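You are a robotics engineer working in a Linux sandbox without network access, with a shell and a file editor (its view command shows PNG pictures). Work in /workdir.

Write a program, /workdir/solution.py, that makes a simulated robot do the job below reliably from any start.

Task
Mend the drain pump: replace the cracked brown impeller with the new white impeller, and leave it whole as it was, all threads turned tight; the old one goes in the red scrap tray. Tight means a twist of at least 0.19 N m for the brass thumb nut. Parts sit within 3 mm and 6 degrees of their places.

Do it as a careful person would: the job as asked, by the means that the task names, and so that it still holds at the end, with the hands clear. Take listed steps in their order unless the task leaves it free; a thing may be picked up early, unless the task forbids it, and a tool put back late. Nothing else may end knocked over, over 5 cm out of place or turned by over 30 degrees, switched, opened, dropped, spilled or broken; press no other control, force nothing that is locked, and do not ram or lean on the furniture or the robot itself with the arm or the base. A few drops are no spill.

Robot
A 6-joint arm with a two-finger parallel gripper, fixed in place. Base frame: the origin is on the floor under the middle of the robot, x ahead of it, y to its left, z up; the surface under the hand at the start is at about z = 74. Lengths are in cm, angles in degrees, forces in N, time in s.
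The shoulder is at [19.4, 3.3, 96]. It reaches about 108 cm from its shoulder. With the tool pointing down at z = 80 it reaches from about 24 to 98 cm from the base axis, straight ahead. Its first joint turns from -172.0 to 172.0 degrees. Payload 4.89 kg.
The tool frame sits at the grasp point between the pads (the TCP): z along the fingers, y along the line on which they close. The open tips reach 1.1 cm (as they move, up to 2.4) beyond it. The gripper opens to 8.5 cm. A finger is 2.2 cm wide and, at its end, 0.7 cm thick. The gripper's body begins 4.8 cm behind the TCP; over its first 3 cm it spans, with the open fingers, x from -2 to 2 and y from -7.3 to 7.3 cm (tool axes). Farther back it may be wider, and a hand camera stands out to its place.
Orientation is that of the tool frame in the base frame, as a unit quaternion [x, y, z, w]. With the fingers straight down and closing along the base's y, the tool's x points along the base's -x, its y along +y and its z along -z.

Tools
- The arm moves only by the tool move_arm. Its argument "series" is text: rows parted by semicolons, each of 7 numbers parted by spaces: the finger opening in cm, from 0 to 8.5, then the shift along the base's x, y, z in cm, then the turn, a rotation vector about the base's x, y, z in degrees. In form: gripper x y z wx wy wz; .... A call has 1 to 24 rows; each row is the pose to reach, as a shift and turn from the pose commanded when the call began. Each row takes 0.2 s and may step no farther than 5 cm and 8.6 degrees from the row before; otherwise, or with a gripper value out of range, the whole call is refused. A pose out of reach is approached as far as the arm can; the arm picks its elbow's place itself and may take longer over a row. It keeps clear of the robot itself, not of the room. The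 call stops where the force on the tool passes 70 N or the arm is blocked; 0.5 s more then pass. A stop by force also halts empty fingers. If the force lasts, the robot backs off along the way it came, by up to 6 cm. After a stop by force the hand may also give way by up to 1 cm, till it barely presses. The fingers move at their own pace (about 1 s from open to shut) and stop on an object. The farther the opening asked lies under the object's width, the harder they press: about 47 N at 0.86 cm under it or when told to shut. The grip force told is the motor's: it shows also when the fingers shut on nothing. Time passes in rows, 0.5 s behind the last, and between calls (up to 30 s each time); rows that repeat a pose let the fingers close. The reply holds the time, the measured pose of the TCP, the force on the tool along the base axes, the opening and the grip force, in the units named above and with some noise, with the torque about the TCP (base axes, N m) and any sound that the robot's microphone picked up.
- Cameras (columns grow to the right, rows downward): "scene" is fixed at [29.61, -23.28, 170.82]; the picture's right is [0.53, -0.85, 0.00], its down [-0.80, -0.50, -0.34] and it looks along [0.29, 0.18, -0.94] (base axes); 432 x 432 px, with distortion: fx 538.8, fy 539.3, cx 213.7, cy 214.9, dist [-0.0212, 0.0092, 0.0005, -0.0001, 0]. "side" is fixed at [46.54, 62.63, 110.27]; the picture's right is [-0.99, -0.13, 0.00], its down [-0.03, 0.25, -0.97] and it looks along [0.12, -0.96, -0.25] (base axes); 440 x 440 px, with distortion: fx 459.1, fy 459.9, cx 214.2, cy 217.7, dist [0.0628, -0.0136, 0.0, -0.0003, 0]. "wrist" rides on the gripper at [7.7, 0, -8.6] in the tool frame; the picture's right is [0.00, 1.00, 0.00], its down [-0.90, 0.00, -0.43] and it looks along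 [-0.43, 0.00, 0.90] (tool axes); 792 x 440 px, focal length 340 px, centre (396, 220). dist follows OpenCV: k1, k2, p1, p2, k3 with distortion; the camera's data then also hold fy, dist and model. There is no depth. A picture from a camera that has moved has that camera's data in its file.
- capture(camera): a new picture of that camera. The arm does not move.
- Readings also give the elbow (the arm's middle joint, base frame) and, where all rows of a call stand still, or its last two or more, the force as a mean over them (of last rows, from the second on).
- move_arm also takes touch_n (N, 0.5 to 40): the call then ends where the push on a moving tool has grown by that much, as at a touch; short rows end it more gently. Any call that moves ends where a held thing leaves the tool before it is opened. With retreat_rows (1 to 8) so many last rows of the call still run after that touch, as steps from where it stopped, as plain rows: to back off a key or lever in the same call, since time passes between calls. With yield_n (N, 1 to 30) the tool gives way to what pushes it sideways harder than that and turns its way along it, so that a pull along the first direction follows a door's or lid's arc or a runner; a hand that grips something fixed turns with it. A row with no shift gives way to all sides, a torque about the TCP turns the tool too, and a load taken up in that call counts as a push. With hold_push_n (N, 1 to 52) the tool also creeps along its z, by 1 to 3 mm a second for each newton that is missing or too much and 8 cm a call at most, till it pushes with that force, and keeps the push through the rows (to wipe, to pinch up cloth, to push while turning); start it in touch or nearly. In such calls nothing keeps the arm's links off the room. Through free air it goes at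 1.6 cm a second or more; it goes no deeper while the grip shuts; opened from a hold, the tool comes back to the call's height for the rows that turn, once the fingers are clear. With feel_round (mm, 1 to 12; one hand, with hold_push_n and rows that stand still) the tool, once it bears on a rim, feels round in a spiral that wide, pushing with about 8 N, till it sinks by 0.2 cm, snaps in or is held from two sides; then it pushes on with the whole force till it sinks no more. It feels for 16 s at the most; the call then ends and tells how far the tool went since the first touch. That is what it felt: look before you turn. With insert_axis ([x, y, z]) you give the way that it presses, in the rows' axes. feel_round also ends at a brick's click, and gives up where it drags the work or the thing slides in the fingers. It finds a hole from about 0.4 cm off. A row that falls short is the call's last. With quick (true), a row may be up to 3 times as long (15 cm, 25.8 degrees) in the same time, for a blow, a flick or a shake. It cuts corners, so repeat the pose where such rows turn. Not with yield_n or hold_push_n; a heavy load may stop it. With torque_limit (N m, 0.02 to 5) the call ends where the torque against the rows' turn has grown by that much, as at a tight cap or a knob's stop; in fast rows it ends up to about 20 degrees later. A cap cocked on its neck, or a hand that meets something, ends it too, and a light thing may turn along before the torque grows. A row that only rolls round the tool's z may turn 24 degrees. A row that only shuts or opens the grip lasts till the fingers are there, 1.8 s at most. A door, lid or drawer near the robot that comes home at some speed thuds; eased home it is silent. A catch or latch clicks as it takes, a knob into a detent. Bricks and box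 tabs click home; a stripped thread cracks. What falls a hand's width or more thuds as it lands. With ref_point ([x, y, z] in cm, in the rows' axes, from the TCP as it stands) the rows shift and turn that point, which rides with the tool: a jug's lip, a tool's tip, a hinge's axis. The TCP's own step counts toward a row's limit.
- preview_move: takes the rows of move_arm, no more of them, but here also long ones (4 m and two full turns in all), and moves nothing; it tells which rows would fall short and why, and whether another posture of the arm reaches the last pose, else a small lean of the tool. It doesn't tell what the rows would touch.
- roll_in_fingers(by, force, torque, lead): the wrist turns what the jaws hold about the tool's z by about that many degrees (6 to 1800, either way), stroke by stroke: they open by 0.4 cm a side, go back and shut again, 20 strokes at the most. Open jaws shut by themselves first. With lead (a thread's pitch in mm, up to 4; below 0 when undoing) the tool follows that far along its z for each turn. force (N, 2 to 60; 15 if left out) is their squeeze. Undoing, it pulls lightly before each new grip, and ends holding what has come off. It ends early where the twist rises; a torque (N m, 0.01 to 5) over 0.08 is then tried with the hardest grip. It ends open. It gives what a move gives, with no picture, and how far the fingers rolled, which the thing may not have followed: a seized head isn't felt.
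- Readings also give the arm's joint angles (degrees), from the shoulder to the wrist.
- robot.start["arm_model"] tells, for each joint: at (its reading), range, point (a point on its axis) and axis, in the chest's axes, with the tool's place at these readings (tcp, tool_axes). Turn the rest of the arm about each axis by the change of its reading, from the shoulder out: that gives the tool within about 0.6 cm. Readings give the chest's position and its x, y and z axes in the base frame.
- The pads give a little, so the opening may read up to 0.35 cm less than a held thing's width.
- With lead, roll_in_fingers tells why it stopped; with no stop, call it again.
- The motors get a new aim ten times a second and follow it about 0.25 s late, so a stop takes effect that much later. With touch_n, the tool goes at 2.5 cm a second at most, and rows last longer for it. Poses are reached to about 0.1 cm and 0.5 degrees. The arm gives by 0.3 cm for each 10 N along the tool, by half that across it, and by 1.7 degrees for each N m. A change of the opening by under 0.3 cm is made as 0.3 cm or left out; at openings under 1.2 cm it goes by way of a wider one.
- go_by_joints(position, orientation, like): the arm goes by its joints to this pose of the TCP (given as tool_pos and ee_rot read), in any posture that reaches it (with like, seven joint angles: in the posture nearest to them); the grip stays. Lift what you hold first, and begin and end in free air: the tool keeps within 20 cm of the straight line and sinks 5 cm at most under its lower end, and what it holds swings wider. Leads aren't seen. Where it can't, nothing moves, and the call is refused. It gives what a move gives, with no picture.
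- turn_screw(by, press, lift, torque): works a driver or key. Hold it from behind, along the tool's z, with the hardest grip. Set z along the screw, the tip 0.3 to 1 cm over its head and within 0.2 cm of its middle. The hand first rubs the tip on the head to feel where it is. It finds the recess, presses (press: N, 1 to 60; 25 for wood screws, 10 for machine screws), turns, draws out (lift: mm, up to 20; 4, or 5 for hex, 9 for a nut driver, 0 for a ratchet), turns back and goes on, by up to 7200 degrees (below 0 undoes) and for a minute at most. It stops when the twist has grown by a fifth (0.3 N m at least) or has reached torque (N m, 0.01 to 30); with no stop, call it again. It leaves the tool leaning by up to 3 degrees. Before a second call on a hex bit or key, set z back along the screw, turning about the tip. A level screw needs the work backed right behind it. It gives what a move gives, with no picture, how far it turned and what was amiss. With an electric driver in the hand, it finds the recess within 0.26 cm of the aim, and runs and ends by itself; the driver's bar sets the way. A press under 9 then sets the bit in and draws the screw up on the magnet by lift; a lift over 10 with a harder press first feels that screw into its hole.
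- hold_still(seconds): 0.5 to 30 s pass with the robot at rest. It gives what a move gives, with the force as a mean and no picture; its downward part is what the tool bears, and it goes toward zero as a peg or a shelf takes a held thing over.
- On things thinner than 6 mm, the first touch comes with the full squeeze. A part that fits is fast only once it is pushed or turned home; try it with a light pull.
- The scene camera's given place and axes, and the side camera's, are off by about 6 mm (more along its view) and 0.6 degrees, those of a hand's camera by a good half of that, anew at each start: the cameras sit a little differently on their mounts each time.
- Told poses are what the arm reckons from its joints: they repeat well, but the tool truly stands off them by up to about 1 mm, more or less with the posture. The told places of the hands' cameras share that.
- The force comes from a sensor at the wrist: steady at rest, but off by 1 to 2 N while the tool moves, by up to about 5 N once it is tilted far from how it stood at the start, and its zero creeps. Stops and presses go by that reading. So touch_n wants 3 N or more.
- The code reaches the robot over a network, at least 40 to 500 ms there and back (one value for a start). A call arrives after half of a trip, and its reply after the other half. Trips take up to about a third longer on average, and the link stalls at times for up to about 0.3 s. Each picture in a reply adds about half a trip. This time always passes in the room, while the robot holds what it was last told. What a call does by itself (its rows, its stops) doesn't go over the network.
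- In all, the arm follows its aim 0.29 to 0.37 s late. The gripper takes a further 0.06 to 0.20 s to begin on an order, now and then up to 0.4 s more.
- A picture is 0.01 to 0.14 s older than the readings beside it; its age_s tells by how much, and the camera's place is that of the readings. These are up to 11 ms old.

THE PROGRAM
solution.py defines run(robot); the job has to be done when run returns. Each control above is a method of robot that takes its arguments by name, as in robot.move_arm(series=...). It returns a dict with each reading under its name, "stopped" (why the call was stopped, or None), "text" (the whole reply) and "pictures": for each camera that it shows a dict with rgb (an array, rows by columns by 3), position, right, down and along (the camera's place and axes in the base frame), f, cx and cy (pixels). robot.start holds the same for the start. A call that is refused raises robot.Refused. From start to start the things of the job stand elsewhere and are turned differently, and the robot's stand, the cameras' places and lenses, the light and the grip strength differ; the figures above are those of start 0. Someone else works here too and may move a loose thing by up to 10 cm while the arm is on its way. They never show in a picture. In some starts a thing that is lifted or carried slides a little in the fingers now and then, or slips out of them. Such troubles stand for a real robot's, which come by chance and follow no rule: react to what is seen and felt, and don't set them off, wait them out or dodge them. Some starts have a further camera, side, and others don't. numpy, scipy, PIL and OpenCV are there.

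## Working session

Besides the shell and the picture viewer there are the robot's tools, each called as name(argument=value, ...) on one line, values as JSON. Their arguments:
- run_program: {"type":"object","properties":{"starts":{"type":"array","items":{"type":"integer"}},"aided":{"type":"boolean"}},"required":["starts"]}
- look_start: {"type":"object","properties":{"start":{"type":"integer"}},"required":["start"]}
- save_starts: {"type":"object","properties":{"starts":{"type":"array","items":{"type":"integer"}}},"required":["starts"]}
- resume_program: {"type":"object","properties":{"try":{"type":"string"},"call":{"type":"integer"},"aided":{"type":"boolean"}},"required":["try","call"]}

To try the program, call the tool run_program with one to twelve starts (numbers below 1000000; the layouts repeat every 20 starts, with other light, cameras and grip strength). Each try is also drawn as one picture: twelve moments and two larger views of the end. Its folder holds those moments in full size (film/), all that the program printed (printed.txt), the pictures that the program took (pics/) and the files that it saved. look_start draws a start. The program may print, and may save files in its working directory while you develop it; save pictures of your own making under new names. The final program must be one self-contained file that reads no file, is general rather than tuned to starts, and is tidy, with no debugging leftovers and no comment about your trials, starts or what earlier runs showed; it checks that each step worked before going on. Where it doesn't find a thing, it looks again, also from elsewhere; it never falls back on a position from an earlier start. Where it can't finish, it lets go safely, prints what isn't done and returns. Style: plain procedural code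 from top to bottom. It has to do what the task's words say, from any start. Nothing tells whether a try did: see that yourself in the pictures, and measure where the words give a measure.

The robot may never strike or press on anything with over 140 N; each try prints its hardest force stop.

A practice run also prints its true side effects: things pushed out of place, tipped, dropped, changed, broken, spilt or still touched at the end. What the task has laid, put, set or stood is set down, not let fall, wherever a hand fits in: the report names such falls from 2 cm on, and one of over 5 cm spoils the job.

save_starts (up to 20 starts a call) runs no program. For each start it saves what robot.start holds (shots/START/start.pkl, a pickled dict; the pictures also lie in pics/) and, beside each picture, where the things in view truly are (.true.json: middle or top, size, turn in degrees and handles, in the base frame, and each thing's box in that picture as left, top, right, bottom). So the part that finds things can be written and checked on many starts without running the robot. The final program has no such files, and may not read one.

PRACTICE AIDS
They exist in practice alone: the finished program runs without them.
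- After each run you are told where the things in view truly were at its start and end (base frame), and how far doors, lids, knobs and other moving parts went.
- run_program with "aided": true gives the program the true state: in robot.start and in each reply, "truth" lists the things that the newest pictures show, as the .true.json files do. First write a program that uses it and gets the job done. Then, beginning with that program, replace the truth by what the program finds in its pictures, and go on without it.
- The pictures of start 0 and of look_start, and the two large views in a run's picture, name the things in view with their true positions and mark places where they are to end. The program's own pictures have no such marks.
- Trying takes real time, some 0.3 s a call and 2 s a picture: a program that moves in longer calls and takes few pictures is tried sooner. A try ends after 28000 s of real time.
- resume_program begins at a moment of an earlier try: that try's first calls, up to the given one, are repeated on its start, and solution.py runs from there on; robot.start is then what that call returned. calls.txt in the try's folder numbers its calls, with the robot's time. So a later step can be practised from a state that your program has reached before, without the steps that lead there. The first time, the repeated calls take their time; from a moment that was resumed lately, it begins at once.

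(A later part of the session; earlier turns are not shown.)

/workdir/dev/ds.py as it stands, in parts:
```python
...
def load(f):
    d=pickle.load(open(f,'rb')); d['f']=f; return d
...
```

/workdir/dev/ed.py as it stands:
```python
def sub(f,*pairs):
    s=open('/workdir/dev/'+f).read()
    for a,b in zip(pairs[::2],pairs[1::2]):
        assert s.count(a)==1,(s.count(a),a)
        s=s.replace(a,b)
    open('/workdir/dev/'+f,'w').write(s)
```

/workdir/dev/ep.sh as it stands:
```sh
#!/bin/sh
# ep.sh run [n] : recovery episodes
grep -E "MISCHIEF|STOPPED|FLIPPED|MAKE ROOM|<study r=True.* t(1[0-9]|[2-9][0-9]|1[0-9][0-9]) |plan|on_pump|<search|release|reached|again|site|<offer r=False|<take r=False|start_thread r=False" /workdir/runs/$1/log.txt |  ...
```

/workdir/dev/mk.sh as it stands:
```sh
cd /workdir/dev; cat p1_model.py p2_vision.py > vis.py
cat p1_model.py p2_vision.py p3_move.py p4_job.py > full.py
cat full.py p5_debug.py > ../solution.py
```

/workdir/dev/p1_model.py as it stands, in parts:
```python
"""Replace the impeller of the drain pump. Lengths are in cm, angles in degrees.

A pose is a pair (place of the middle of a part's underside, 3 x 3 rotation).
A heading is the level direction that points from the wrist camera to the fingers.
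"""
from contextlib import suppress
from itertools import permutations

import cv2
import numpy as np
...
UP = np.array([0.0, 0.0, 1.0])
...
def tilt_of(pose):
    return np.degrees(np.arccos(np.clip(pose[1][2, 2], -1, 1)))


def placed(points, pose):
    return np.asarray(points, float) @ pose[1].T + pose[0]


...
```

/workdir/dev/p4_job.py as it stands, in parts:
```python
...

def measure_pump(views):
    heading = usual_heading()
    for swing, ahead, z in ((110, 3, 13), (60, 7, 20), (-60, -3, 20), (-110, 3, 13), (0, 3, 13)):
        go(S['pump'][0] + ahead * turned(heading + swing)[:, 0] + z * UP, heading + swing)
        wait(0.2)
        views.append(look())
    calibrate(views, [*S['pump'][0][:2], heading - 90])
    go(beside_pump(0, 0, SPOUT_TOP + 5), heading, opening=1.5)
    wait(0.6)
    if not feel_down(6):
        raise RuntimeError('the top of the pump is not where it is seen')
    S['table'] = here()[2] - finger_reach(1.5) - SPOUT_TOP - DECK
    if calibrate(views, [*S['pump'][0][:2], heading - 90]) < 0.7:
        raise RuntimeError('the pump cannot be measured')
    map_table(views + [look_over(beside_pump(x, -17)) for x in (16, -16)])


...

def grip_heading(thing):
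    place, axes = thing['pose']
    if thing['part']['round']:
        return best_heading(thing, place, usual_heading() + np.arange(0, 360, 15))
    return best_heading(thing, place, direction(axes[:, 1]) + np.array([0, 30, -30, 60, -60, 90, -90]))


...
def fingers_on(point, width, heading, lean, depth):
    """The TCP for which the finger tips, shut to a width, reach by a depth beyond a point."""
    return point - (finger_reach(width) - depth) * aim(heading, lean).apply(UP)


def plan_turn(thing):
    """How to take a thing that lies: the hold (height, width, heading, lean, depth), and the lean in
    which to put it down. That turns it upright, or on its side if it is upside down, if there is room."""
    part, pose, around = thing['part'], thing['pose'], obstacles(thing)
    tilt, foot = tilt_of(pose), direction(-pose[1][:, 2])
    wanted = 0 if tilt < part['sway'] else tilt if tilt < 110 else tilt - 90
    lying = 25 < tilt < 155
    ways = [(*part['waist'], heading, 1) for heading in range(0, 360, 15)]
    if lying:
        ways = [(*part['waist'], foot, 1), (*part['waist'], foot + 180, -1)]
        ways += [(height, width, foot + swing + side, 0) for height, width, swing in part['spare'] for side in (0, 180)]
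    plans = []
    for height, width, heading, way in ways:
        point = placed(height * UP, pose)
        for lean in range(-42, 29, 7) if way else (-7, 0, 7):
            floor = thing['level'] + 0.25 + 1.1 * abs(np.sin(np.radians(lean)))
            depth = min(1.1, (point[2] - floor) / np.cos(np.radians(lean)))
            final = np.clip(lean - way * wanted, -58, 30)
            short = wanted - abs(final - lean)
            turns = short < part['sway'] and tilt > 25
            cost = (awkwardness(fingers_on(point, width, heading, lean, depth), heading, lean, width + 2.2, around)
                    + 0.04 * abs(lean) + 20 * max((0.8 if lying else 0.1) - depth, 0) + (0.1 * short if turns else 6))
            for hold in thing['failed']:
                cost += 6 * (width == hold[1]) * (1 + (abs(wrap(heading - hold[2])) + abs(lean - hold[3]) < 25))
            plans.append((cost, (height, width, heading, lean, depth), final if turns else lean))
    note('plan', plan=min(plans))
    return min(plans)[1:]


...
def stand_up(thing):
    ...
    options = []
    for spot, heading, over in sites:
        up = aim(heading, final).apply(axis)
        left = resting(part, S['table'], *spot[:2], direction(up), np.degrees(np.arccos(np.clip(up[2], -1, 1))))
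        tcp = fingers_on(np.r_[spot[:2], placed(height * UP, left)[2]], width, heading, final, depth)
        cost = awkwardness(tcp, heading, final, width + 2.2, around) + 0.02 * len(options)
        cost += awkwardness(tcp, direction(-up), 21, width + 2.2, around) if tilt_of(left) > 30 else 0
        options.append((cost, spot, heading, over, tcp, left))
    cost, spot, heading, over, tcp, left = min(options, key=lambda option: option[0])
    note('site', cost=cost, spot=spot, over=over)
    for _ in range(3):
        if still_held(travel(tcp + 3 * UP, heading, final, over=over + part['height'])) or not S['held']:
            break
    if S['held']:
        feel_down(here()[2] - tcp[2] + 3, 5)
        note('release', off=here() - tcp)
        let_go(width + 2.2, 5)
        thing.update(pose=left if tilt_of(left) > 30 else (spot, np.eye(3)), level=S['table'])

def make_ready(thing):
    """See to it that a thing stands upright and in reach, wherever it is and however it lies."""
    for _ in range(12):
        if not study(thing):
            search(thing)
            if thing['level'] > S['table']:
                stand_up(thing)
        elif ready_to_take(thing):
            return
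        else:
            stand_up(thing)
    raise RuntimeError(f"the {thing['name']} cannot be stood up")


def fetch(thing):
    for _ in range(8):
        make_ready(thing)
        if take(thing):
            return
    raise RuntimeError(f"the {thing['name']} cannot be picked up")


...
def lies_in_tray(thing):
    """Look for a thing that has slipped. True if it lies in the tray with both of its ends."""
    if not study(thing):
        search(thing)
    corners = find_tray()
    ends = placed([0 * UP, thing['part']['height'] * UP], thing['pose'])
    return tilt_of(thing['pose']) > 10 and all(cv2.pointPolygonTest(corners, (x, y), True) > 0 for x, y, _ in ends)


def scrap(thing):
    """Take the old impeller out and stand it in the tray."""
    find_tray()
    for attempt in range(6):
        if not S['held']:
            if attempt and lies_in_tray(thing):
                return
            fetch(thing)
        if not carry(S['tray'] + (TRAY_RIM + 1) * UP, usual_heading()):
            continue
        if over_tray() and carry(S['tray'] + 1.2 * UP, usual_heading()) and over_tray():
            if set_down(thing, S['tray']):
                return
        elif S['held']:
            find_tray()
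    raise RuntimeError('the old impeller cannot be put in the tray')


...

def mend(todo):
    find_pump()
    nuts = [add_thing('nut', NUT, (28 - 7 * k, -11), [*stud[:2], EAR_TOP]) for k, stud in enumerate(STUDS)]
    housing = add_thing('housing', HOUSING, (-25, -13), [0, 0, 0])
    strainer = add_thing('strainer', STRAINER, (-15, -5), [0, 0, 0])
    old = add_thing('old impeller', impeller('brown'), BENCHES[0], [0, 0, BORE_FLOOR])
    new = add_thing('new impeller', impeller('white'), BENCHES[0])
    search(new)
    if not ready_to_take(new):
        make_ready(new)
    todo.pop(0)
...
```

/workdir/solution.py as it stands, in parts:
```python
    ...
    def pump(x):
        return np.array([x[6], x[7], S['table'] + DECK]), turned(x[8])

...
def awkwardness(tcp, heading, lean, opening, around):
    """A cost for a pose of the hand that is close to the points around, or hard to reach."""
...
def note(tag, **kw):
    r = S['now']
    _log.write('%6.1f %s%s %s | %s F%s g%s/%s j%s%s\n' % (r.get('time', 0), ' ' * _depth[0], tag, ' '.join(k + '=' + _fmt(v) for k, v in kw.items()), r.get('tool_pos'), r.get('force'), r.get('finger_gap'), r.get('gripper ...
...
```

```bash
cd /workdir/dev; ./ep.sh 023_start21 70 | grep -v on_pump | head -60
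```

```text
 229.9 <search r=None pose=P([68.57 25.32 75.22] t90 y0.0) g8.53/0.1 j-151
 229.9 plan plan=(36.76,(0.80,2.50,-148.12,14,0.51),-58.00) g8.53/0.1 j-151
 247.9 again score=0.81 shift=[0. -0.15 0. ] g4.71/0.1 j161
 253.0 reached short=[-0.07 0.06 0.08] g4.71/0.1 j161
 326.7 <search r=None pose=P([68.66 25.3 75.22] t90 y45.0) g8.53/0.1 j-151
 326.7 plan plan=(49.94,(0.80,1.60,120.00,0,0.76),0) g8.53/0.1 j-151
 402.7 <search r=None pose=P([69.13 25.72 74. ] t0 y0.0) g8.53/0.0 j-151
 402.7 plan plan=(40.75,(0.80,2.50,240,7,0.22),7) g8.53/0.0 j-151
 420.6 again score=0.92 shift=[-0.07 -0.3 0. ] g4.77/0.6 j133
 423.9 reached short=[0.31 0.64 5.18] g4.77/0.4 j133 STOP
 494.8 <search r=None pose=P([69.14 25.7 74. ] t0 y0.0) g8.53/0.0 j-151
 494.8 plan plan=(48.12,(0.80,2.50,255,21,-0.05),21) g8.53/0.0 j-151
 512.4 again score=0.86 shift=[-0.07 -0.38 0. ] g4.71/0.1 j126
 515.9 reached short=[0.51 1.75 4.74] g4.71/0.1 j126 STOP
 586.7 <search r=None pose=P([69.1 25.72 74. ] t0 y0.0) g8.53/0.0 j-151
 586.7 plan plan=(57.99,(0.80,2.50,270,7,0.22),7) g8.53/0.0 j-151
 668.2 <search r=None pose=P([68.7 25.28 75.22] t90 y26.6) g8.53/0.0 j-151
 668.2 plan plan=(58.55,(0.80,1.60,-52.50,0,0.76),0) g8.53/0.0 j-151
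 745.8 <search r=None pose=P([68.59 25.31 75.22] t90 y33.7) g8.53/0.0 j-151
 745.8 plan plan=(67.01,(0.80,2.50,-146.25,14,0.51),-58.00) g8.53/0.0 j-151
 764.2 again score=0.84 shift=[0.07 -0.07 0. ] g4.71/0.0 j160
 769.2 reached short=[0.11 -0.03 0.04] g4.71/0.2 j160
 776.1 site cost=0.06 spot=[51.9 9.61 74. ] over=13.80 g2.39/27.4 j161
 793.0 release off=[-0.02 -0.02 0.7 ] g2.39/27.2 j30 STOP
 802.8 <study r=True pose=P([52.28 8.35 75.22] t90 y108.4) g4.43/0.0 j-50
 802.8 plan plan=(3.96,(0.80,2.50,-67.50,14,0.72),-58.00) g4.43/0.0 j-50
 816.9 again score=0.91 shift=[0. 0. 0.] g4.77/0.0 j70
 821.9 reached short=[0.09 0.03 -0.01] g4.77/0.0 j69
 825.9 site cost=0.00 spot=[51.97 9.09 74. ] over=2 g2.39/27.3 j69
 836.0 release off=[-0.06 0.09 0.19] g2.39/27.3 j25 STOP
 858.5 FLIPPED share=0.75 g4.43/0.2 j-51
 861.9 <take r=False pose=P([51.98 8.98 75.6 ] t180 y180.0) g4.43/0.1 j-50
 866.1 <study r=True pose=P([51.93 8.97 75.6 ] t180 y180.0) g8.49/0.0 j-16
 866.1 plan plan=(1.94,(0.80,2.50,0,21,0.17),-58.00) g8.49/0.0 j-16
 877.7 again score=0.93 shift=[0.15 0. 0. ] g4.68/0.0 j-7
 882.7 reached short=[0.02 0.02 -0.02] g4.68/0.1 j-7
 886.2 site cost=0.08 spot=[51.9 9.61 74. ] over=13.80 g2.6/31.8 j-6
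 903.9 release off=[-0.08 0.07 -0.04] g2.6/31.6 j30 STOP
 912.9 <study r=True pose=P([51.68 8.62 75.22] t90 y108.4) g8.53/0.1 j-17
 912.9 plan plan=(2.78,(0.80,2.50,-73.12,7,0.84),-58.00) g8.53/0.1 j-17
 926.0 again score=0.91 shift=[0. -0.15 0. ] g4.71/0.0 j72
 931.1 reached short=[0. 0.02 -0.05] g4.71/0.0 j72
 935.2 site cost=0.00 spot=[51.45 9.39 74. ] over=2 g2.39/26.9 j72
 945.2 release off=[0.03 0.1 0.16] g2.39/28.0 j29 STOP
```

```bash
cd /workdir/dev; python - <<'E'
from ed import sub
sub('p4_job.py',"""wherever it is and however it lies.\"\"\"
    for _ in range(12):""","""wherever it is and however it lies.\"\"\"
    for _ in range(16):""")
sub('p1_model.py','''"""Replace the impeller of the drain pump. Lengths are in cm, angles in degrees.

A pose''','''"""Replace the impeller of the drain pump.

The parts are modelled as a few cylinders and fitted to the wrist camera's pictures. The nuts,
the housing and the strainer are taken off and set down on the table, the old impeller goes in
the tray, and the pump is built up again round the new one. What slips or is moved on the way
is looked for, stood up and taken again.

Lengths are in cm and angles in degrees.
A pose''')
sub('p4_job.py','''    """Take the old impeller out and stand it in the tray."""''','''    """Take the old impeller out and put it in the tray."""''')
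sub('p4_job.py','''def measure_pump(views):
''','''def measure_pump(views):
    """Refine the pump's pose from close views all round it, and feel how high its top is."""
''')
sub('p4_job.py','''def fetch(thing):
''','''def fetch(thing):
    """Get a thing into the fingers, upright."""
''')
sub('p4_job.py','''def grip_heading(thing):
''','''def grip_heading(thing):
    """The heading in which to take an upright thing."""
''')
sub('p4_job.py','''def mend(todo):
''','''def mend(todo):
    """Do the whole job, striking each step off the list when it is done."""
''')
sub('p4_job.py',"""        ways += [(height, width, foot + swing + side, 0) for height, width, swing in part['spare'] for side in (0, 180)]
""","""        ways += [(height, width, foot + swing + side, 0)
                 for height, width, swing in part['spare'] for side in (0, 180)]
""")
sub('p4_job.py',"""            cost = (awkwardness(fingers_on(point, width, heading, lean, depth), heading, lean, width + 2.2, around)
                    + 0.04 * abs(lean) + 20 * max((0.8 if lying else 0.1) - depth, 0) + (0.1 * short if turns else 6))
""","""            tcp = fingers_on(point, width, heading, lean, depth)
            cost = awkwardness(tcp, heading, lean, width + 2.2, around) + 0.04 * abs(lean)
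            cost += 20 * max((0.8 if lying else 0.1) - depth, 0) + (0.1 * short if turns else 6)
""")
sub('p4_job.py',"""    ends = placed([0 * UP, thing['part']['height'] * UP], thing['pose'])
    return tilt_of(thing['pose']) > 10 and all(cv2.pointPolygonTest(corners, (x, y), True) > 0 for x, y, _ in ends)
""","""    ends = placed([0 * UP, thing['part']['height'] * UP], thing['pose'])
    inside = all(cv2.pointPolygonTest(corners, (x, y), True) > 0 for x, y, _ in ends)
    return inside and tilt_of(thing['pose']) > 10
""")
sub('p4_job.py',"""    cost, spot, heading, over, tcp, left = min(options, key=lambda option: option[0])
    note('site', cost=cost, spot=spot, over=over)
""","""    _, spot, heading, over, tcp, left = min(options, key=lambda option: option[0])
    note('site', spot=spot, over=over)
""")
E
sh mk.sh; python mkclean.py; grep -n "#" ../solution.py | cut -c1-150; grep -n "open(\|pickle\|truth\|note\|print" ../solution.py; python - <<'E'
import pickle,glob,numpy as np
for f in sorted(glob.glob('/workdir/shots/*/start.pkl'))[:20]:
    s=pickle.load(open(f,'rb')); m=s['arm_model']
    j=m['joints'][0] if isinstance(m,dict) and 'joints' in m else m
    print(f.split('/')[-2], s['chest position'], s['chest axes'][0], str(j)[:130], s['tool_pos'])
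E
```

```text
1346 lines; longest [(112, 728), (112, 901), (112, 955), (113, 850), (113, 949), (114, 322)]
22:# ---------------------------------------------------------------- shapes
25:DECK = 6.0  # the pump's deck over the table; the next five count from the deck
28:FOOT_TOP, TRAY_FLOOR, TRAY_RIM = 0.2, 0.4, 3.5  # over the table
29:PITCH = 0.1  # of the nuts' thread
30:LOOSE, SHUT = 3.5, 1.6  # the fingers' openings round a nut on its stud
31:TIGHT = 0.33  # N m, as the wrist feels it: well over what is asked, for the thread's friction
32:BASE = np.array([6.0, 0.0])  # the axis of the arm's first joint
33:REACH = 88.5  # of the wrist, from that axis
34:BENCHES = (0, -17), (-12, -21), (12, -21)  # beside the pump: where there is room to turn things over
35:HIGH = 31.0  # over the table: the TCP's height for looking around, above all that stands there
71:# fit: the share of its edges that shows at least; rests: (tilt, roll) in which it may lie;
72:# sway: the tilt from which it rights itself; waist: (height, width) by which it is taken when
73:# it lies; spare: other such holds, with the heading from its axis; width, open, grip: the usual
74:# hold from above, with the TCP's height over its underside; bite: how far under its width the
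75:# fingers are told to shut.
105:S = {}  # what is known at present
148:# ---------------------------------------------------------------- seeing
488:# ---------------------------------------------------------------- moving
624:# ---------------------------------------------------------------- room to work
682:# ---------------------------------------------------------------- finding
812:# ---------------------------------------------------------------- taking and putting
859:    if part is NUT and share < 0.88:  # the hole in its underside is countersunk
944:    if S['table'] < thing['level'] < S['table'] + DECK - 1:  # draw it out from under the deck
1077:# ---------------------------------------------------------------- fitting
1158:# ---------------------------------------------------------------- nuts
1277:# ---------------------------------------------------------------- the job
840:        print(f"The {S['held']['name']} has slipped out of the fingers.")
1112:                print(f"The {thing['name']} has moved in the fingers.")
1342:        print('The pump is mended.')
1344:        print(f"Stopped, as {trouble}. Not done: {'; '.join(todo)}.")
0 [0.0, 0.0, 96.01] [1.0, 0.0004, 0.0] {'at': [-75.9, -5.58, 0.0, 107.49, 101.79, 90.13, -75.99], 'range': [[-170.0, 170.0], [-95.0, 112.0], [0.0, 0.0], [2.0, 164.0], [- [29.71, -39.58, 105.97]
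1 [-0.01, -0.01, 96.0] [1.0, 0.0, 0.0] {'at': [59.66, 8.0, 0.0, 92.54, 100.53, 90.02, 59.67], 'range': [[-170.0, 170.0], [-95.0, 112.0], [0.0, 0.0], [2.0, 164.0], [-66.0 [21.95, 53.75, 106.7]
10 [0.0, 0.01, 96.0] [1.0, 0.0, 0.0] {'at': [-3.63, 9.97, 0.0, 81.46, 91.44, 89.99, -3.64], 'range': [[-170.0, 170.0], [-95.0, 112.0], [0.0, 0.0], [2.0, 164.0], [-66.0 [63.3, 9.79, 112.69]
11 [0.0, 0.01, 96.01] [1.0, 0.0, 0.0] {'at': [29.8, -8.45, 0.0, 96.83, 88.4, 90.05, 29.7], 'range': [[-170.0, 170.0], [-95.0, 112.0], [0.0, 0.0], [2.0, 164.0], [-66.0,  [36.64, 32.94, 114.95]
12 [0.0, -0.01, 96.01] [1.0, 0.0004, 0.0] {'at': [-34.66, 3.13, 0.0, 97.67, 100.79, 90.0, -34.7], 'range': [[-170.0, 170.0], [-95.0, 112.0], [0.0, 0.0], [2.0, 164.0], [-66. [55.41, -17.87, 106.89]
13 [-0.02, 0.01, 95.99] [1.0, 0.0, 0.0] {'at': [50.32, -14.44, 0.0, 109.82, 95.39, 89.99, 50.31], 'range': [[-170.0, 170.0], [-95.0, 112.0], [0.0, 0.0], [2.0, 164.0], [-6 [20.21, 38.14, 109.27]
14 [0.0, -0.01, 96.01] [1.0, 0.0, 0.0] {'at': [-35.14, 9.85, 0.0, 93.68, 103.59, 90.0, -35.14], 'range': [[-170.0, 170.0], [-95.0, 112.0], [0.0, 0.0], [2.0, 164.0], [-66 [59.02, -20.94, 104.5]
15 [0.01, 0.0, 96.01] [1.0, -0.0004, 0.0] {'at': [73.84, 1.19, 0.0, 90.78, 91.97, 90.0, 73.87], 'range': [[-170.0, 170.0], [-95.0, 112.0], [0.0, 0.0], [2.0, 164.0], [-66.0, [7.09, 51.81, 112.92]
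16 [-0.01, 0.01, 96.0] [1.0, 0.0, 0.0] {'at': [-45.23, -18.03, 0.0, 111.68, 93.72, 89.99, -45.3], 'range': [[-170.0, 170.0], [-95.0, 112.0], [0.0, 0.0], [2.0, 164.0], [- [40.88, -16.13, 109.74]
17 [-0.01, -0.01, 96.01] [1.0, 0.0, 0.0] {'at': [-12.8, -5.63, 0.0, 95.01, 89.38, 90.08, -12.76], 'range': [[-170.0, 170.0], [-95.0, 112.0], [0.0, 0.0], [2.0, 164.0], [-66 [52.88, 3.06, 114.51]
18 [0.0, -0.0, 96.0] [1.0, 0.0, 0.0] {'at': [55.48, -10.28, 0.0, 105.4, 95.0, 89.98, 55.5], 'range': [[-170.0, 170.0], [-95.0, 112.0], [0.0, 0.0], [2.0, 164.0], [-66.0 [18.42, 41.75, 110.1]
19 [-0.0, 0.01, 95.98] [1.0, -0.0004, 0.0] {'at': [11.47, 11.75, 0.0, 85.71, 97.47, 90.0, 11.51], 'range': [[-170.0, 170.0], [-95.0, 112.0], [0.0, 0.0], [2.0, 164.0], [-66.0 [59.72, 24.54, 108.33]
2 [0.0, 0.01, 95.99] [1.0, 0.0, 0.0] {'at': [11.74, -4.64, 0.0, 94.56, 89.94, 90.01, 11.74], 'range': [[-170.0, 170.0], [-95.0, 112.0], [0.0, 0.0], [2.0, 164.0], [-66. [48.08, 22.41, 114.22]
3 [-0.0, 0.01, 95.98] [1.0, -0.0004, 0.0] {'at': [94.13, 9.24, 0.0, 81.33, 90.56, 89.98, 94.1], 'range': [[-170.0, 170.0], [-95.0, 112.0], [0.0, 0.0], [2.0, 164.0], [-66.0, [-11.38, 54.92, 113.35]
4 [0.01, 0.01, 96.0] [1.0, 0.0, 0.0] {'at': [-41.8, -3.05, 0.0, 105.32, 102.32, 90.03, -41.83], 'range': [[-170.0, 170.0], [-95.0, 112.0], [0.0, 0.0], [2.0, 164.0], [- [49.25, -20.72, 105.9]
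5 [-0.01, -0.01, 95.98] [1.0, 0.0004, 0.0] {'at': [-11.25, -6.25, 0.0, 104.24, 98.06, 89.97, -11.27], 'range': [[-170.0, 170.0], [-95.0, 112.0], [0.0, 0.0], [2.0, 164.0], [- [51.99, 4.54, 108.62]
6 [0.03, -0.01, 95.99] [1.0, 0.0, 0.0] {'at': [52.37, -10.98, 0.0, 105.36, 94.37, 89.98, 52.34], 'range': [[-170.0, 170.0], [-95.0, 112.0], [0.0, 0.0], [2.0, 164.0], [-6 [20.39, 40.66, 110.5]
7 [0.0, 0.01, 96.01] [1.0, 0.0, 0.0] {'at': [-21.25, -0.72, 0.0, 99.66, 98.97, 89.99, -21.26], 'range': [[-170.0, 170.0], [-95.0, 112.0], [0.0, 0.0], [2.0, 164.0], [-6 [55.78, -4.99, 108.2]
8 [-0.0, 0.02, 95.99] [1.0, 0.0, 0.0] {'at': [48.67, -14.51, 0.0, 109.08, 94.53, 89.97, 48.62], 'range': [[-170.0, 170.0], [-95.0, 112.0], [0.0, 0.0], [2.0, 164.0], [-6 [21.29, 37.71, 109.81]
9 [-0.0, -0.01, 96.01] [1.0, 0.0, 0.0] {'at': [-51.38, -15.81, 0.0, 103.92, 88.13, 89.98, -51.37], 'range': [[-170.0, 170.0], [-95.0, 112.0], [0.0, 0.0], [2.0, 164.0], [ [39.95, -21.01, 113.99]
```

```bash
cd /workdir; wc -l solution.py; python -m py_compile solution.py && echo ok; grep -n "note(\|open(\|pickle\|imwrite\|\.save(" solution.py | head; sed -n 1,80p solution.py
```

```text
1345 solution.py
ok
"""Replace the impeller of the drain pump.

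The parts are modelled as a few cylinders and fitted to the wrist camera's pictures. The nuts,
the housing and the strainer are taken off and set down on the table, the old impeller goes in
the tray, and the pump is built up again round the new one. What slips or is moved on the way
is looked for, stood up and taken again.

Lengths are in cm and angles in degrees.
A pose is a pair (place of the middle of a part's underside, 3 x 3 rotation).
A heading is the level direction that points from the wrist camera to the fingers.
"""
from contextlib import suppress
from itertools import permutations

import cv2
import numpy as np
from scipy.ndimage import gaussian_filter
from scipy.optimize import least_squares
from scipy.spatial import KDTree
from scipy.spatial.transform import Rotation as Rot

# ---------------------------------------------------------------- shapes

UP = np.array([0.0, 0.0, 1.0])
DECK = 6.0  # the pump's deck over the table; the next five count from the deck
BORE_FLOOR, EAR_TOP, STUD_TOP, NUT_TOP, SPOUT_TOP = -3.2, 4.0, 5.0, 5.6, 6.8
STUDS = np.array([[0, 5.11, 0], [-4.63, -2.155, 0], [4.63, -2.155, 0]])
FOOT_TOP, TRAY_FLOOR, TRAY_RIM = 0.2, 0.4, 3.5  # over the table
PITCH = 0.1  # of the nuts' thread
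LOOSE, SHUT = 3.5, 1.6  # the fingers' openings round a nut on its stud
TIGHT = 0.33  # N m, as the wrist feels it: well over what is asked, for the thread's friction
BASE = np.array([6.0, 0.0])  # the axis of the arm's first joint
REACH = 88.5  # of the wrist, from that axis
BENCHES = (0, -17), (-12, -21), (12, -21)  # beside the pump: where there is room to turn things over
HIGH = 31.0  # over the table: the TCP's height for looking around, above all that stands there


def ring(radius, z, count, at=(0, 0), facing=0, half=180, sign=0):
    """Points of a round edge. Rows hold place, outward normal, tangent and
    contrast (1: brighter outside, -1: darker outside, 0: either)."""
    a = np.radians(facing + half * ((2 * np.arange(count) + 1) / count - 1))
    c, s, one = np.cos(a), np.sin(a), np.ones(count)
    return np.column_stack([at[0] + radius * c, at[1] + radius * s, z * one,
                            c, s, 0 * one, -s, c, 0 * one, sign * one])


def rod(start, end, radius, colour):
    """A solid cylinder, with points on both of its rims."""
    start, end = np.array(start, float), np.array(end, float)
    length = np.linalg.norm(end - start)
    axis = (end - start) / length
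    rim = Rot.align_vectors([axis], [UP])[0].apply(ring(radius, 0, 20)[:, :3])
    return dict(start=start, axis=axis, length=length, radius=radius, colour=colour,
                rims=np.vstack([start + rim, end + rim]))


def post(low, high, radius, colour, at=(0, 0)):
    return rod([at[0], at[1], low], [at[0], at[1], high], radius, colour)


def impeller(colour):
    return dict(
        colour=colour, height=6.1, radius=2.0, round=True, fit=0.5,
        solids=[post(0, 3.3, 0.9, 'dark'), post(3.3, 3.55, 2.0, colour),
                post(3.55, 5.0, 1.7, colour), post(5.0, 6.1, 0.6, colour)],
        edges=np.vstack([ring(2.03, 3.42, 80), ring(0.48, 6.08, 24), ring(0.92, 0, 60, sign=1)]),
        rests=[(72, 0)], sway=3, waist=(3.5, 4.0), spare=[(0.9, 1.8, 0), (6.3, 1.2, 0)],
        width=1.2, open=3.0, bite=1.2, grip=7.52)


# fit: the share of its edges that shows at least; rests: (tilt, roll) in which it may lie;
# sway: the tilt from which it rights itself; waist: (height, width) by which it is taken when
# it lies; spare: other such holds, with the heading from its axis; width, open, grip: the usual
# hold from above, with the TCP's height over its underside; bite: how far under its width the
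# fingers are told to shut.
NUT = dict(
    colour='brass', height=1.6, radius=1.3, round=True, fit=0.7,
    solids=[post(0, 1.6, 1.23, 'brass')], edges=ring(0.31, 1.6, 40, sign=1),
    rests=[(90, 0)], sway=25, waist=(0.8, 2.5), spare=[(0.8, 1.6, 90)],
    width=2.5, open=4.5, bite=0.9, grip=2.65)
```

run_program(starts=[53,54,55,56,57,58,59,60,61,62,63,64])

```text
start 53: the program ran to its end; ended at 1162 s after 607 calls; force stops 0; side effects: none; picture: runs/024_start53/film.png
truly, at the start (base frame, cm): new white impeller middle [70.2, 7.2, 77.0], turned -4.0 degrees; blue lint strainer middle [74.6, 25.1, 81.7], turned -45.0 degrees; grey pump housing middle [74.2, 24.7, 83.4], turned -45.0 degrees; brass thumb nut middle [78.2, 28.7, 84.8], turned -45.0 degrees; brass thumb nut middle [69.8, 26.8, 84.8], turned -45.0 degrees; brass thumb nut middle [76.3, 20.3, 84.8], turned -45.0 degrees; scrap top [61.2, 49.9, 74.4], turned -45.0 degrees; red scrap tray middle [61.2, 49.9, 75.7], turned -45.0 degrees
truly, at the end (base frame, cm): new white impeller middle [74.5, 25.1, 79.8], turned -4.0 degrees; blue lint strainer middle [74.6, 25.1, 81.7], turned -45.0 degrees; grey pump housing middle [74.3, 24.7, 83.4], turned -45.0 degrees; brass thumb nut middle [78.2, 28.7, 84.8], turned 104.0 degrees; brass thumb nut middle [69.8, 26.8, 84.8], turned 106.0 degrees; brass thumb nut middle [76.3, 20.3, 84.8], turned 57.0 degrees; cracked brown impeller middle [61.1, 50.0, 77.4], turned -45.0 degrees; scrap top [61.2, 49.9, 74.4], turned -45.0 degrees; wooden impeller stand middle [94.2, 11.1, 75.4], turned -45.0 degrees; leaflet middle [89.0, 53.5, 87.3], turned -43.0 degrees; red scrap tray middle [61.2, 49.9, 75.7], turned -45.0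 degrees
The pump is mended.

start 54: the program ran to its end; ended at 1615 s after 911 calls; force stops 0; side effects: none; picture: runs/024_start54/film.png
truly, at the start (base frame, cm): new white impeller middle [75.9, -1.5, 77.0], turned -19.0 degrees; blue lint strainer middle [71.1, 14.5, 81.7], turned -45.0 degrees; grey pump housing middle [70.7, 14.1, 83.4], turned -45.0 degrees; brass thumb nut middle [74.7, 18.1, 84.8], turned -45.0 degrees; brass thumb nut middle [66.3, 16.2, 84.8], turned -45.0 degrees; brass thumb nut middle [72.8, 9.7, 84.8], turned -45.0 degrees; scrap top [57.6, 39.2, 74.4], turned -45.0 degrees
truly, at the end (base frame, cm): new white impeller middle [71.1, 14.4, 79.8], turned -6.0 degrees; blue lint strainer middle [71.0, 14.4, 81.7], turned -155.0 degrees; grey pump housing middle [70.7, 14.1, 83.4], turned -46.0 degrees; brass thumb nut middle [74.7, 18.1, 84.8], turned 113.0 degrees; brass thumb nut middle [66.3, 16.2, 84.8], turned 116.0 degrees; brass thumb nut middle [72.8, 9.7, 84.8], turned 17.0 degrees; cracked brown impeller middle [57.6, 39.3, 77.4], turned -45.0 degrees; scrap top [57.6, 39.2, 74.4], turned -45.0 degrees; wooden impeller stand middle [90.7, 0.5, 75.4], turned -45.0 degrees; leaflet middle [93.7, 36.5, 87.3], turned -42.0 degrees; red scrap tray middle [57.6, 39.2, 75.7], turned -45.0 degrees
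The strainer has slipped out of the fingers.
The strainer has slipped out of the fingers.
The strainer has slipped out of the fingers.
The strainer has slipped out of the fingers.
The nut has slipped out of the fingers.
The pump is mended.

start 55: the program ran to its end; ended at 973 s after 576 calls; force stops 0; side effects: none; picture: runs/024_start55/film.png
truly, at the start (base frame, cm): new white impeller middle [41.6, 40.6, 77.0], turned -137.0 degrees; blue lint strainer middle [35.0, 55.5, 81.7], turned 0.0 degrees; grey pump housing middle [35.0, 54.9, 83.4], turned 0.0 degrees; brass thumb nut middle [35.0, 60.6, 84.8], turned 0.0 degrees; brass thumb nut middle [30.4, 53.3, 84.8], turned 0.0 degrees; brass thumb nut middle [39.6, 53.3, 84.8], turned 0.0 degrees; cracked brown impeller middle [35.0, 55.5, 79.8], turned 0.0 degrees; scrap top [8.0, 63.5, 74.4], turned 0.0 degrees; wooden impeller stand middle [58.8, 59.5, 75.4], turned 0.0 degrees; leaflet middle [42.2, 83.3, 87.3], turned -8.0 degrees
truly, at the end (base frame, cm): new white impeller middle [35.0, 55.4, 79.8], turned -137.0 degrees; blue lint strainer middle [35.0, 55.5, 81.7], turned 0.0 degrees; grey pump housing middle [35.1, 55.0, 83.4], turned 0.0 degrees; brass thumb nut middle [35.0, 60.6, 84.8], turned 140.0 degrees; brass thumb nut middle [30.4, 53.3, 84.8], turned 145.0 degrees; brass thumb nut middle [39.6, 53.3, 84.8], turned 112.0 degrees; cracked brown impeller middle [8.1, 63.6, 77.4], turned -1.0 degrees; scrap top [8.0, 63.5, 74.4], turned 0.0 degrees; wooden impeller stand middle [58.8, 59.5, 75.4], turned 0.0 degrees; leaflet middle [42.2, 83.3, 87.3], turned -8.0 degrees; red scrap tray middle [8.0, 63.5, 75.7], turned 0.0 degrees
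The pump is mended.

start 56: the program ran to its end; ended at 1014 s after 595 calls; force stops 0; side effects: none; picture: runs/024_start56/film.png
truly, at the start (base frame, cm): new white impeller middle [60.4, 10.8, 77.0], turned 161.0 degrees; blue lint strainer middle [74.6, 18.0, 81.7], turned -45.0 degrees; grey pump housing middle [74.2, 17.6, 83.4], turned -45.0 degrees; brass thumb nut middle [78.2, 21.6, 84.8], turned -45.0 degrees; brass thumb nut middle [69.8, 19.8, 84.8], turned -45.0 degrees; brass thumb nut middle [76.3, 13.2, 84.8], turned -45.0 degrees; scrap top [61.2, 42.8, 74.4], turned -45.0 degrees
truly, at the end (base frame, cm): new white impeller middle [74.6, 18.0, 79.8], turned 162.0 degrees; blue lint strainer middle [74.6, 18.1, 81.7], turned -45.0 degrees; grey pump housing middle [74.2, 17.5, 83.4], turned -45.0 degrees; brass thumb nut middle [78.2, 21.6, 84.8], turned 98.0 degrees; brass thumb nut middle [69.8, 19.8, 84.8], turned 99.0 degrees; brass thumb nut middle [76.3, 13.2, 84.8], turned 64.0 degrees; cracked brown impeller middle [61.3, 42.9, 77.4], turned -45.0 degrees; scrap top [61.2, 42.8, 74.4], turned -45.0 degrees; wooden impeller stand middle [94.2, 4.1, 75.4], turned -45.0 degrees; leaflet middle [94.3, 42.2, 87.3], turned -46.0 degrees; red scrap tray middle [61.2, 42.8, 75.7], turned -45.0 degrees
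The pump is mended.

start 57: the program ran to its end; ended at 779 s after 435 calls; force stops 0; side effects: dp strainer on the floor; picture: runs/024_start57/film.png
truly, at the start (base frame, cm): new white impeller middle [71.8, -0.6, 77.0], turned 169.0 degrees; blue lint strainer middle [71.1, 21.6, 81.7], turned -45.0 degrees; grey pump housing middle [70.7, 21.1, 83.4], turned -45.0 degrees; brass thumb nut middle [74.7, 25.2, 84.8], turned -45.0 degrees; brass thumb nut middle [66.3, 23.3, 84.8], turned -45.0 degrees; brass thumb nut middle [72.8, 16.8, 84.8], turned -45.0 degrees; scrap top [57.6, 46.3, 74.4], turned -45.0 degrees
truly, at the end (base frame, cm): new white impeller middle [71.0, 21.5, 79.8], turned 169.0 degrees; grey pump housing middle [43.8, 29.7, 77.4], turned -44.0 degrees; brass thumb nut middle [83.0, -6.0, 74.8], turned -23.0 degrees; brass thumb nut middle [80.2, 1.1, 74.8], turned -23.0 degrees; brass thumb nut middle [74.7, 6.8, 74.8], turned -22.0 degrees; cracked brown impeller middle [57.7, 46.2, 77.4], turned -45.0 degrees; scrap top [57.6, 46.3, 74.4], turned -45.0 degrees
The strainer has slipped out of the fingers.
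The strainer has slipped out of the fingers.
Stopped, as the strainer is nowhere to be seen. Not done: put the strainer and the housing back; screw the nuts on tight.

start 58: the program ran to its end; ended at 962 s after 583 calls; force stops 0; side effects: none; picture: runs/024_start58/film.png
truly, at the start (base frame, cm): new white impeller middle [74.6, 43.1, 77.0], turned -1.0 degrees; blue lint strainer middle [71.1, 28.6, 81.7], turned -45.0 degrees; grey pump housing middle [70.7, 28.2, 83.4], turned -45.0 degrees; brass thumb nut middle [74.7, 32.2, 84.8], turned -45.0 degrees; brass thumb nut middle [66.3, 30.4, 84.8], turned -45.0 degrees; brass thumb nut middle [72.8, 23.8, 84.8], turned -45.0 degrees; scrap top [57.6, 53.4, 74.4], turned -45.0 degrees
truly, at the end (base frame, cm): new white impeller middle [71.0, 28.7, 79.8], turned -1.0 degrees; blue lint strainer middle [71.1, 28.7, 81.7], turned -45.0 degrees; grey pump housing middle [70.7, 28.2, 83.4], turned -45.0 degrees; brass thumb nut middle [74.7, 32.2, 84.8], turned 105.0 degrees; brass thumb nut middle [66.3, 30.4, 84.8], turned 96.0 degrees; brass thumb nut middle [72.8, 23.8, 84.8], turned 60.0 degrees; cracked brown impeller middle [57.8, 53.5, 77.4], turned -46.0 degrees; scrap top [57.6, 53.4, 74.4], turned -45.0 degrees; wooden impeller stand middle [90.7, 14.7, 75.4], turned -45.0 degrees; leaflet middle [91.6, 50.6, 87.3], turned -43.0 degrees; red scrap tray middle [57.6, 53.4, 75.7], turned -45.0 degrees
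The pump is mended.

start 59: the program ran to its end; ended at 941 s after 561 calls; force stops 0; side effects: none; picture: runs/024_start59/film.png
truly, at the start (base frame, cm): new white impeller middle [53.9, 46.0, 77.0], turned -66.0 degrees; grey pump housing middle [30.0, 54.9, 83.4], turned 0.0 degrees; brass thumb nut middle [30.0, 60.6, 84.8], turned 0.0 degrees; brass thumb nut middle [25.4, 53.3, 84.8], turned 0.0 degrees; brass thumb nut middle [34.6, 53.3, 84.8], turned 0.0 degrees; scrap top [3.0, 63.5, 74.4], turned 0.0 degrees
truly, at the end (base frame, cm): new white impeller middle [30.1, 55.4, 79.8], turned -66.0 degrees; blue lint strainer middle [30.0, 55.4, 81.7], turned 0.0 degrees; grey pump housing middle [30.1, 54.9, 83.4], turned 0.0 degrees; brass thumb nut middle [30.0, 60.6, 84.8], turned 143.0 degrees; brass thumb nut middle [25.4, 53.3, 84.8], turned 116.0 degrees; brass thumb nut middle [34.6, 53.3, 84.8], turned 98.0 degrees; cracked brown impeller middle [2.9, 63.5, 77.4], turned 0.0 degrees; scrap top [3.0, 63.5, 74.4], turned 0.0 degrees; wooden impeller stand middle [53.8, 59.5, 75.4], turned 0.0 degrees; leaflet middle [31.2, 88.3, 87.3], turned 0.0 degrees; red scrap tray middle [3.0, 63.5, 75.7], turned 0.0 degrees
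The pump is mended.

start 60: the program ran to its end; ended at 1049 s after 649 calls; force stops 0; side effects: none; picture: runs/024_start60/film.png
truly, at the start (base frame, cm): new white impeller middle [65.9, -23.8, 77.0], turned -25.0 degrees; blue lint strainer middle [55.5, -25.0, 81.7], turned -90.0 degrees; grey pump housing middle [54.9, -25.0, 83.4], turned -90.0 degrees; brass thumb nut middle [60.6, -25.0, 84.8], turned -90.0 degrees; brass thumb nut middle [53.4, -20.4, 84.8], turned -90.0 degrees; brass thumb nut middle [53.4, -29.6, 84.8], turned -90.0 degrees; scrap top [63.5, 2.0, 74.4], turned -90.0 degrees
truly, at the end (base frame, cm): new white impeller middle [55.5, -25.0, 79.8], turned -40.0 degrees; blue lint strainer middle [55.5, -25.0, 81.7], turned -90.0 degrees; grey pump housing middle [55.0, -25.0, 83.4], turned -90.0 degrees; brass thumb nut middle [60.6, -25.0, 84.8], turned 39.0 degrees; brass thumb nut middle [53.4, -20.4, 84.8], turned 37.0 degrees; brass thumb nut middle [53.4, -29.6, 84.8], turned 10.0 degrees; cracked brown impeller middle [63.7, 2.0, 77.4], turned -90.0 degrees; scrap top [63.5, 2.0, 74.4], turned -90.0 degrees; wooden impeller stand middle [59.5, -48.7, 75.4], turned -90.0 degrees; leaflet middle [85.0, -12.7, 87.3], turned -103.0 degrees; red scrap tray middle [63.5, 2.0, 75.7], turned -90.0 degrees
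The new impeller has moved in the fingers.
The pump is mended.

start 61: the program ran to its end; ended at 966 s after 601 calls; force stops 0; side effects: none; picture: runs/024_start61/film.png
truly, at the start (base frame, cm): new white impeller middle [78.7, 23.7, 77.0], turned -81.0 degrees; grey pump housing middle [63.6, 21.1, 83.4], turned -45.0 degrees; brass thumb nut middle [67.6, 25.2, 84.8], turned -45.0 degrees; brass thumb nut middle [59.2, 23.3, 84.8], turned -45.0 degrees; brass thumb nut middle [65.7, 16.8, 84.8], turned -45.0 degrees; scrap top [50.6, 46.3, 74.4], turned -45.0 degrees
truly, at the end (base frame, cm): new white impeller middle [64.0, 21.5, 79.8], turned -52.0 degrees; blue lint strainer middle [63.9, 21.6, 81.7], turned -45.0 degrees; grey pump housing middle [63.6, 21.1, 83.4], turned -45.0 degrees; brass thumb nut middle [67.6, 25.2, 84.8], turned 106.0 degrees; brass thumb nut middle [59.2, 23.3, 84.8], turned 107.0 degrees; brass thumb nut middle [65.7, 16.8, 84.8], turned 50.0 degrees; cracked brown impeller middle [50.6, 46.4, 77.4], turned -44.0 degrees; scrap top [50.6, 46.3, 74.4], turned -45.0 degrees; wooden impeller stand middle [83.6, 7.6, 75.4], turned -45.0 degrees; leaflet middle [82.5, 46.9, 87.3], turned -48.0 degrees; red scrap tray middle [50.6, 46.3, 75.7], turned -45.0 degrees
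The pump is mended.

start 62: the program ran to its end; ended at 1275 s after 665 calls; force stops 0; side effects: none; picture: runs/024_start62/film.png
truly, at the start (base frame, cm): new white impeller middle [88.2, 22.7, 75.8], turned -149.0 degrees; blue lint strainer middle [64.0, 21.6, 81.7], turned -45.0 degrees; grey pump housing middle [63.6, 21.1, 83.4], turned -45.0 degrees; brass thumb nut middle [67.6, 25.2, 84.8], turned -45.0 degrees; brass thumb nut middle [59.2, 23.3, 84.8], turned -45.0 degrees; brass thumb nut middle [65.7, 16.8, 84.8], turned -45.0 degrees; cracked brown impeller middle [64.0, 21.6, 79.8], turned -45.0 degrees; scrap top [50.6, 46.3, 74.4], turned -45.0 degrees; red scrap tray middle [50.6, 46.3, 75.7], turned -45.0 degrees
truly, at the end (base frame, cm): new white impeller middle [64.0, 21.5, 79.8], turned -63.0 degrees; blue lint strainer middle [64.0, 21.6, 81.7], turned -46.0 degrees; grey pump housing middle [63.6, 21.1, 83.4], turned -45.0 degrees; brass thumb nut middle [67.6, 25.2, 84.8], turned 106.0 degrees; brass thumb nut middle [59.2, 23.3, 84.8], turned 87.0 degrees; brass thumb nut middle [65.7, 16.8, 84.8], turned 56.0 degrees; cracked brown impeller middle [50.5, 46.3, 77.4], turned -45.0 degrees; scrap top [50.6, 46.3, 74.4], turned -45.0 degrees; wooden impeller stand middle [85.0, 18.3, 75.4], turned -39.0 degrees; leaflet middle [79.2, 52.4, 87.3], turned -46.0 degrees; red scrap tray middle [50.6, 46.3, 75.7], turned -45.0 degrees
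The pump is mended.

start 63: the program ran to its end; ended at 947 s after 537 calls; force stops 0; side effects: none; picture: runs/024_start63/film.png
truly, at the start (base frame, cm): new white impeller middle [34.3, 39.0, 77.0], turned -68.0 degrees; blue lint strainer middle [30.0, 55.5, 81.7], turned 0.0 degrees; grey pump housing middle [30.0, 54.9, 83.4], turned 0.0 degrees; brass thumb nut middle [30.0, 60.6, 84.8], turned 0.0 degrees; brass thumb nut middle [25.4, 53.3, 84.8], turned 0.0 degrees; brass thumb nut middle [34.6, 53.3, 84.8], turned 0.0 degrees; scrap top [3.0, 63.5, 74.4], turned 0.0 degrees; red scrap tray middle [3.0, 63.5, 75.7], turned 0.0 degrees
truly, at the end (base frame, cm): new white impeller middle [30.1, 55.4, 79.8], turned -68.0 degrees; blue lint strainer middle [30.0, 55.5, 81.7], turned 0.0 degrees; grey pump housing middle [30.1, 54.8, 83.4], turned 0.0 degrees; brass thumb nut middle [30.0, 60.6, 84.8], turned 139.0 degrees; brass thumb nut middle [25.4, 53.3, 84.8], turned 149.0 degrees; brass thumb nut middle [34.6, 53.3, 84.8], turned 122.0 degrees; cracked brown impeller middle [2.9, 63.6, 77.4], turned 0.0 degrees; scrap top [3.0, 63.5, 74.4], turned 0.0 degrees; wooden impeller stand middle [53.8, 59.5, 75.4], turned 0.0 degrees; leaflet middle [20.5, 86.8, 87.3], turned 5.0 degrees; red scrap tray middle [3.0, 63.5, 75.7], turned 0.0 degrees
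The pump is mended.

start 64: the program ran to its end; ended at 1238 s after 638 calls; force stops 0; side effects: none; picture: runs/024_start64/film.png
truly, at the start (base frame, cm): new white impeller middle [97.6, 24.7, 77.0], turned -169.0 degrees; blue lint strainer middle [74.6, 25.1, 81.7], turned -45.0 degrees; grey pump housing middle [74.2, 24.7, 83.4], turned -45.0 degrees; brass thumb nut middle [78.2, 28.7, 84.8], turned -45.0 degrees; brass thumb nut middle [69.8, 26.8, 84.8], turned -45.0 degrees; brass thumb nut middle [76.3, 20.3, 84.8], turned -45.0 degrees; cracked brown impeller middle [74.6, 25.1, 79.8], turned -45.0 degrees; scrap top [61.2, 49.9, 74.4], turned -45.0 degrees
truly, at the end (base frame, cm): new white impeller middle [74.6, 25.1, 79.8], turned -75.0 degrees; blue lint strainer middle [74.6, 25.1, 81.7], turned -46.0 degrees; grey pump housing middle [74.2, 24.6, 83.4], turned -45.0 degrees; brass thumb nut middle [78.2, 28.7, 84.8], turned 103.0 degrees; brass thumb nut middle [69.8, 26.8, 84.8], turned 104.0 degrees; brass thumb nut middle [76.3, 20.3, 84.8], turned 56.0 degrees; cracked brown impeller middle [61.1, 50.0, 77.4], turned -45.0 degrees; scrap top [61.2, 49.9, 74.4], turned -45.0 degrees; wooden impeller stand middle [94.2, 11.1, 75.4], turned -45.0 degrees; leaflet middle [87.4, 55.5, 87.3], turned -49.0 degrees; red scrap tray middle [61.2, 49.9, 75.7], turned -45.0 degrees
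The pump is mended.
```

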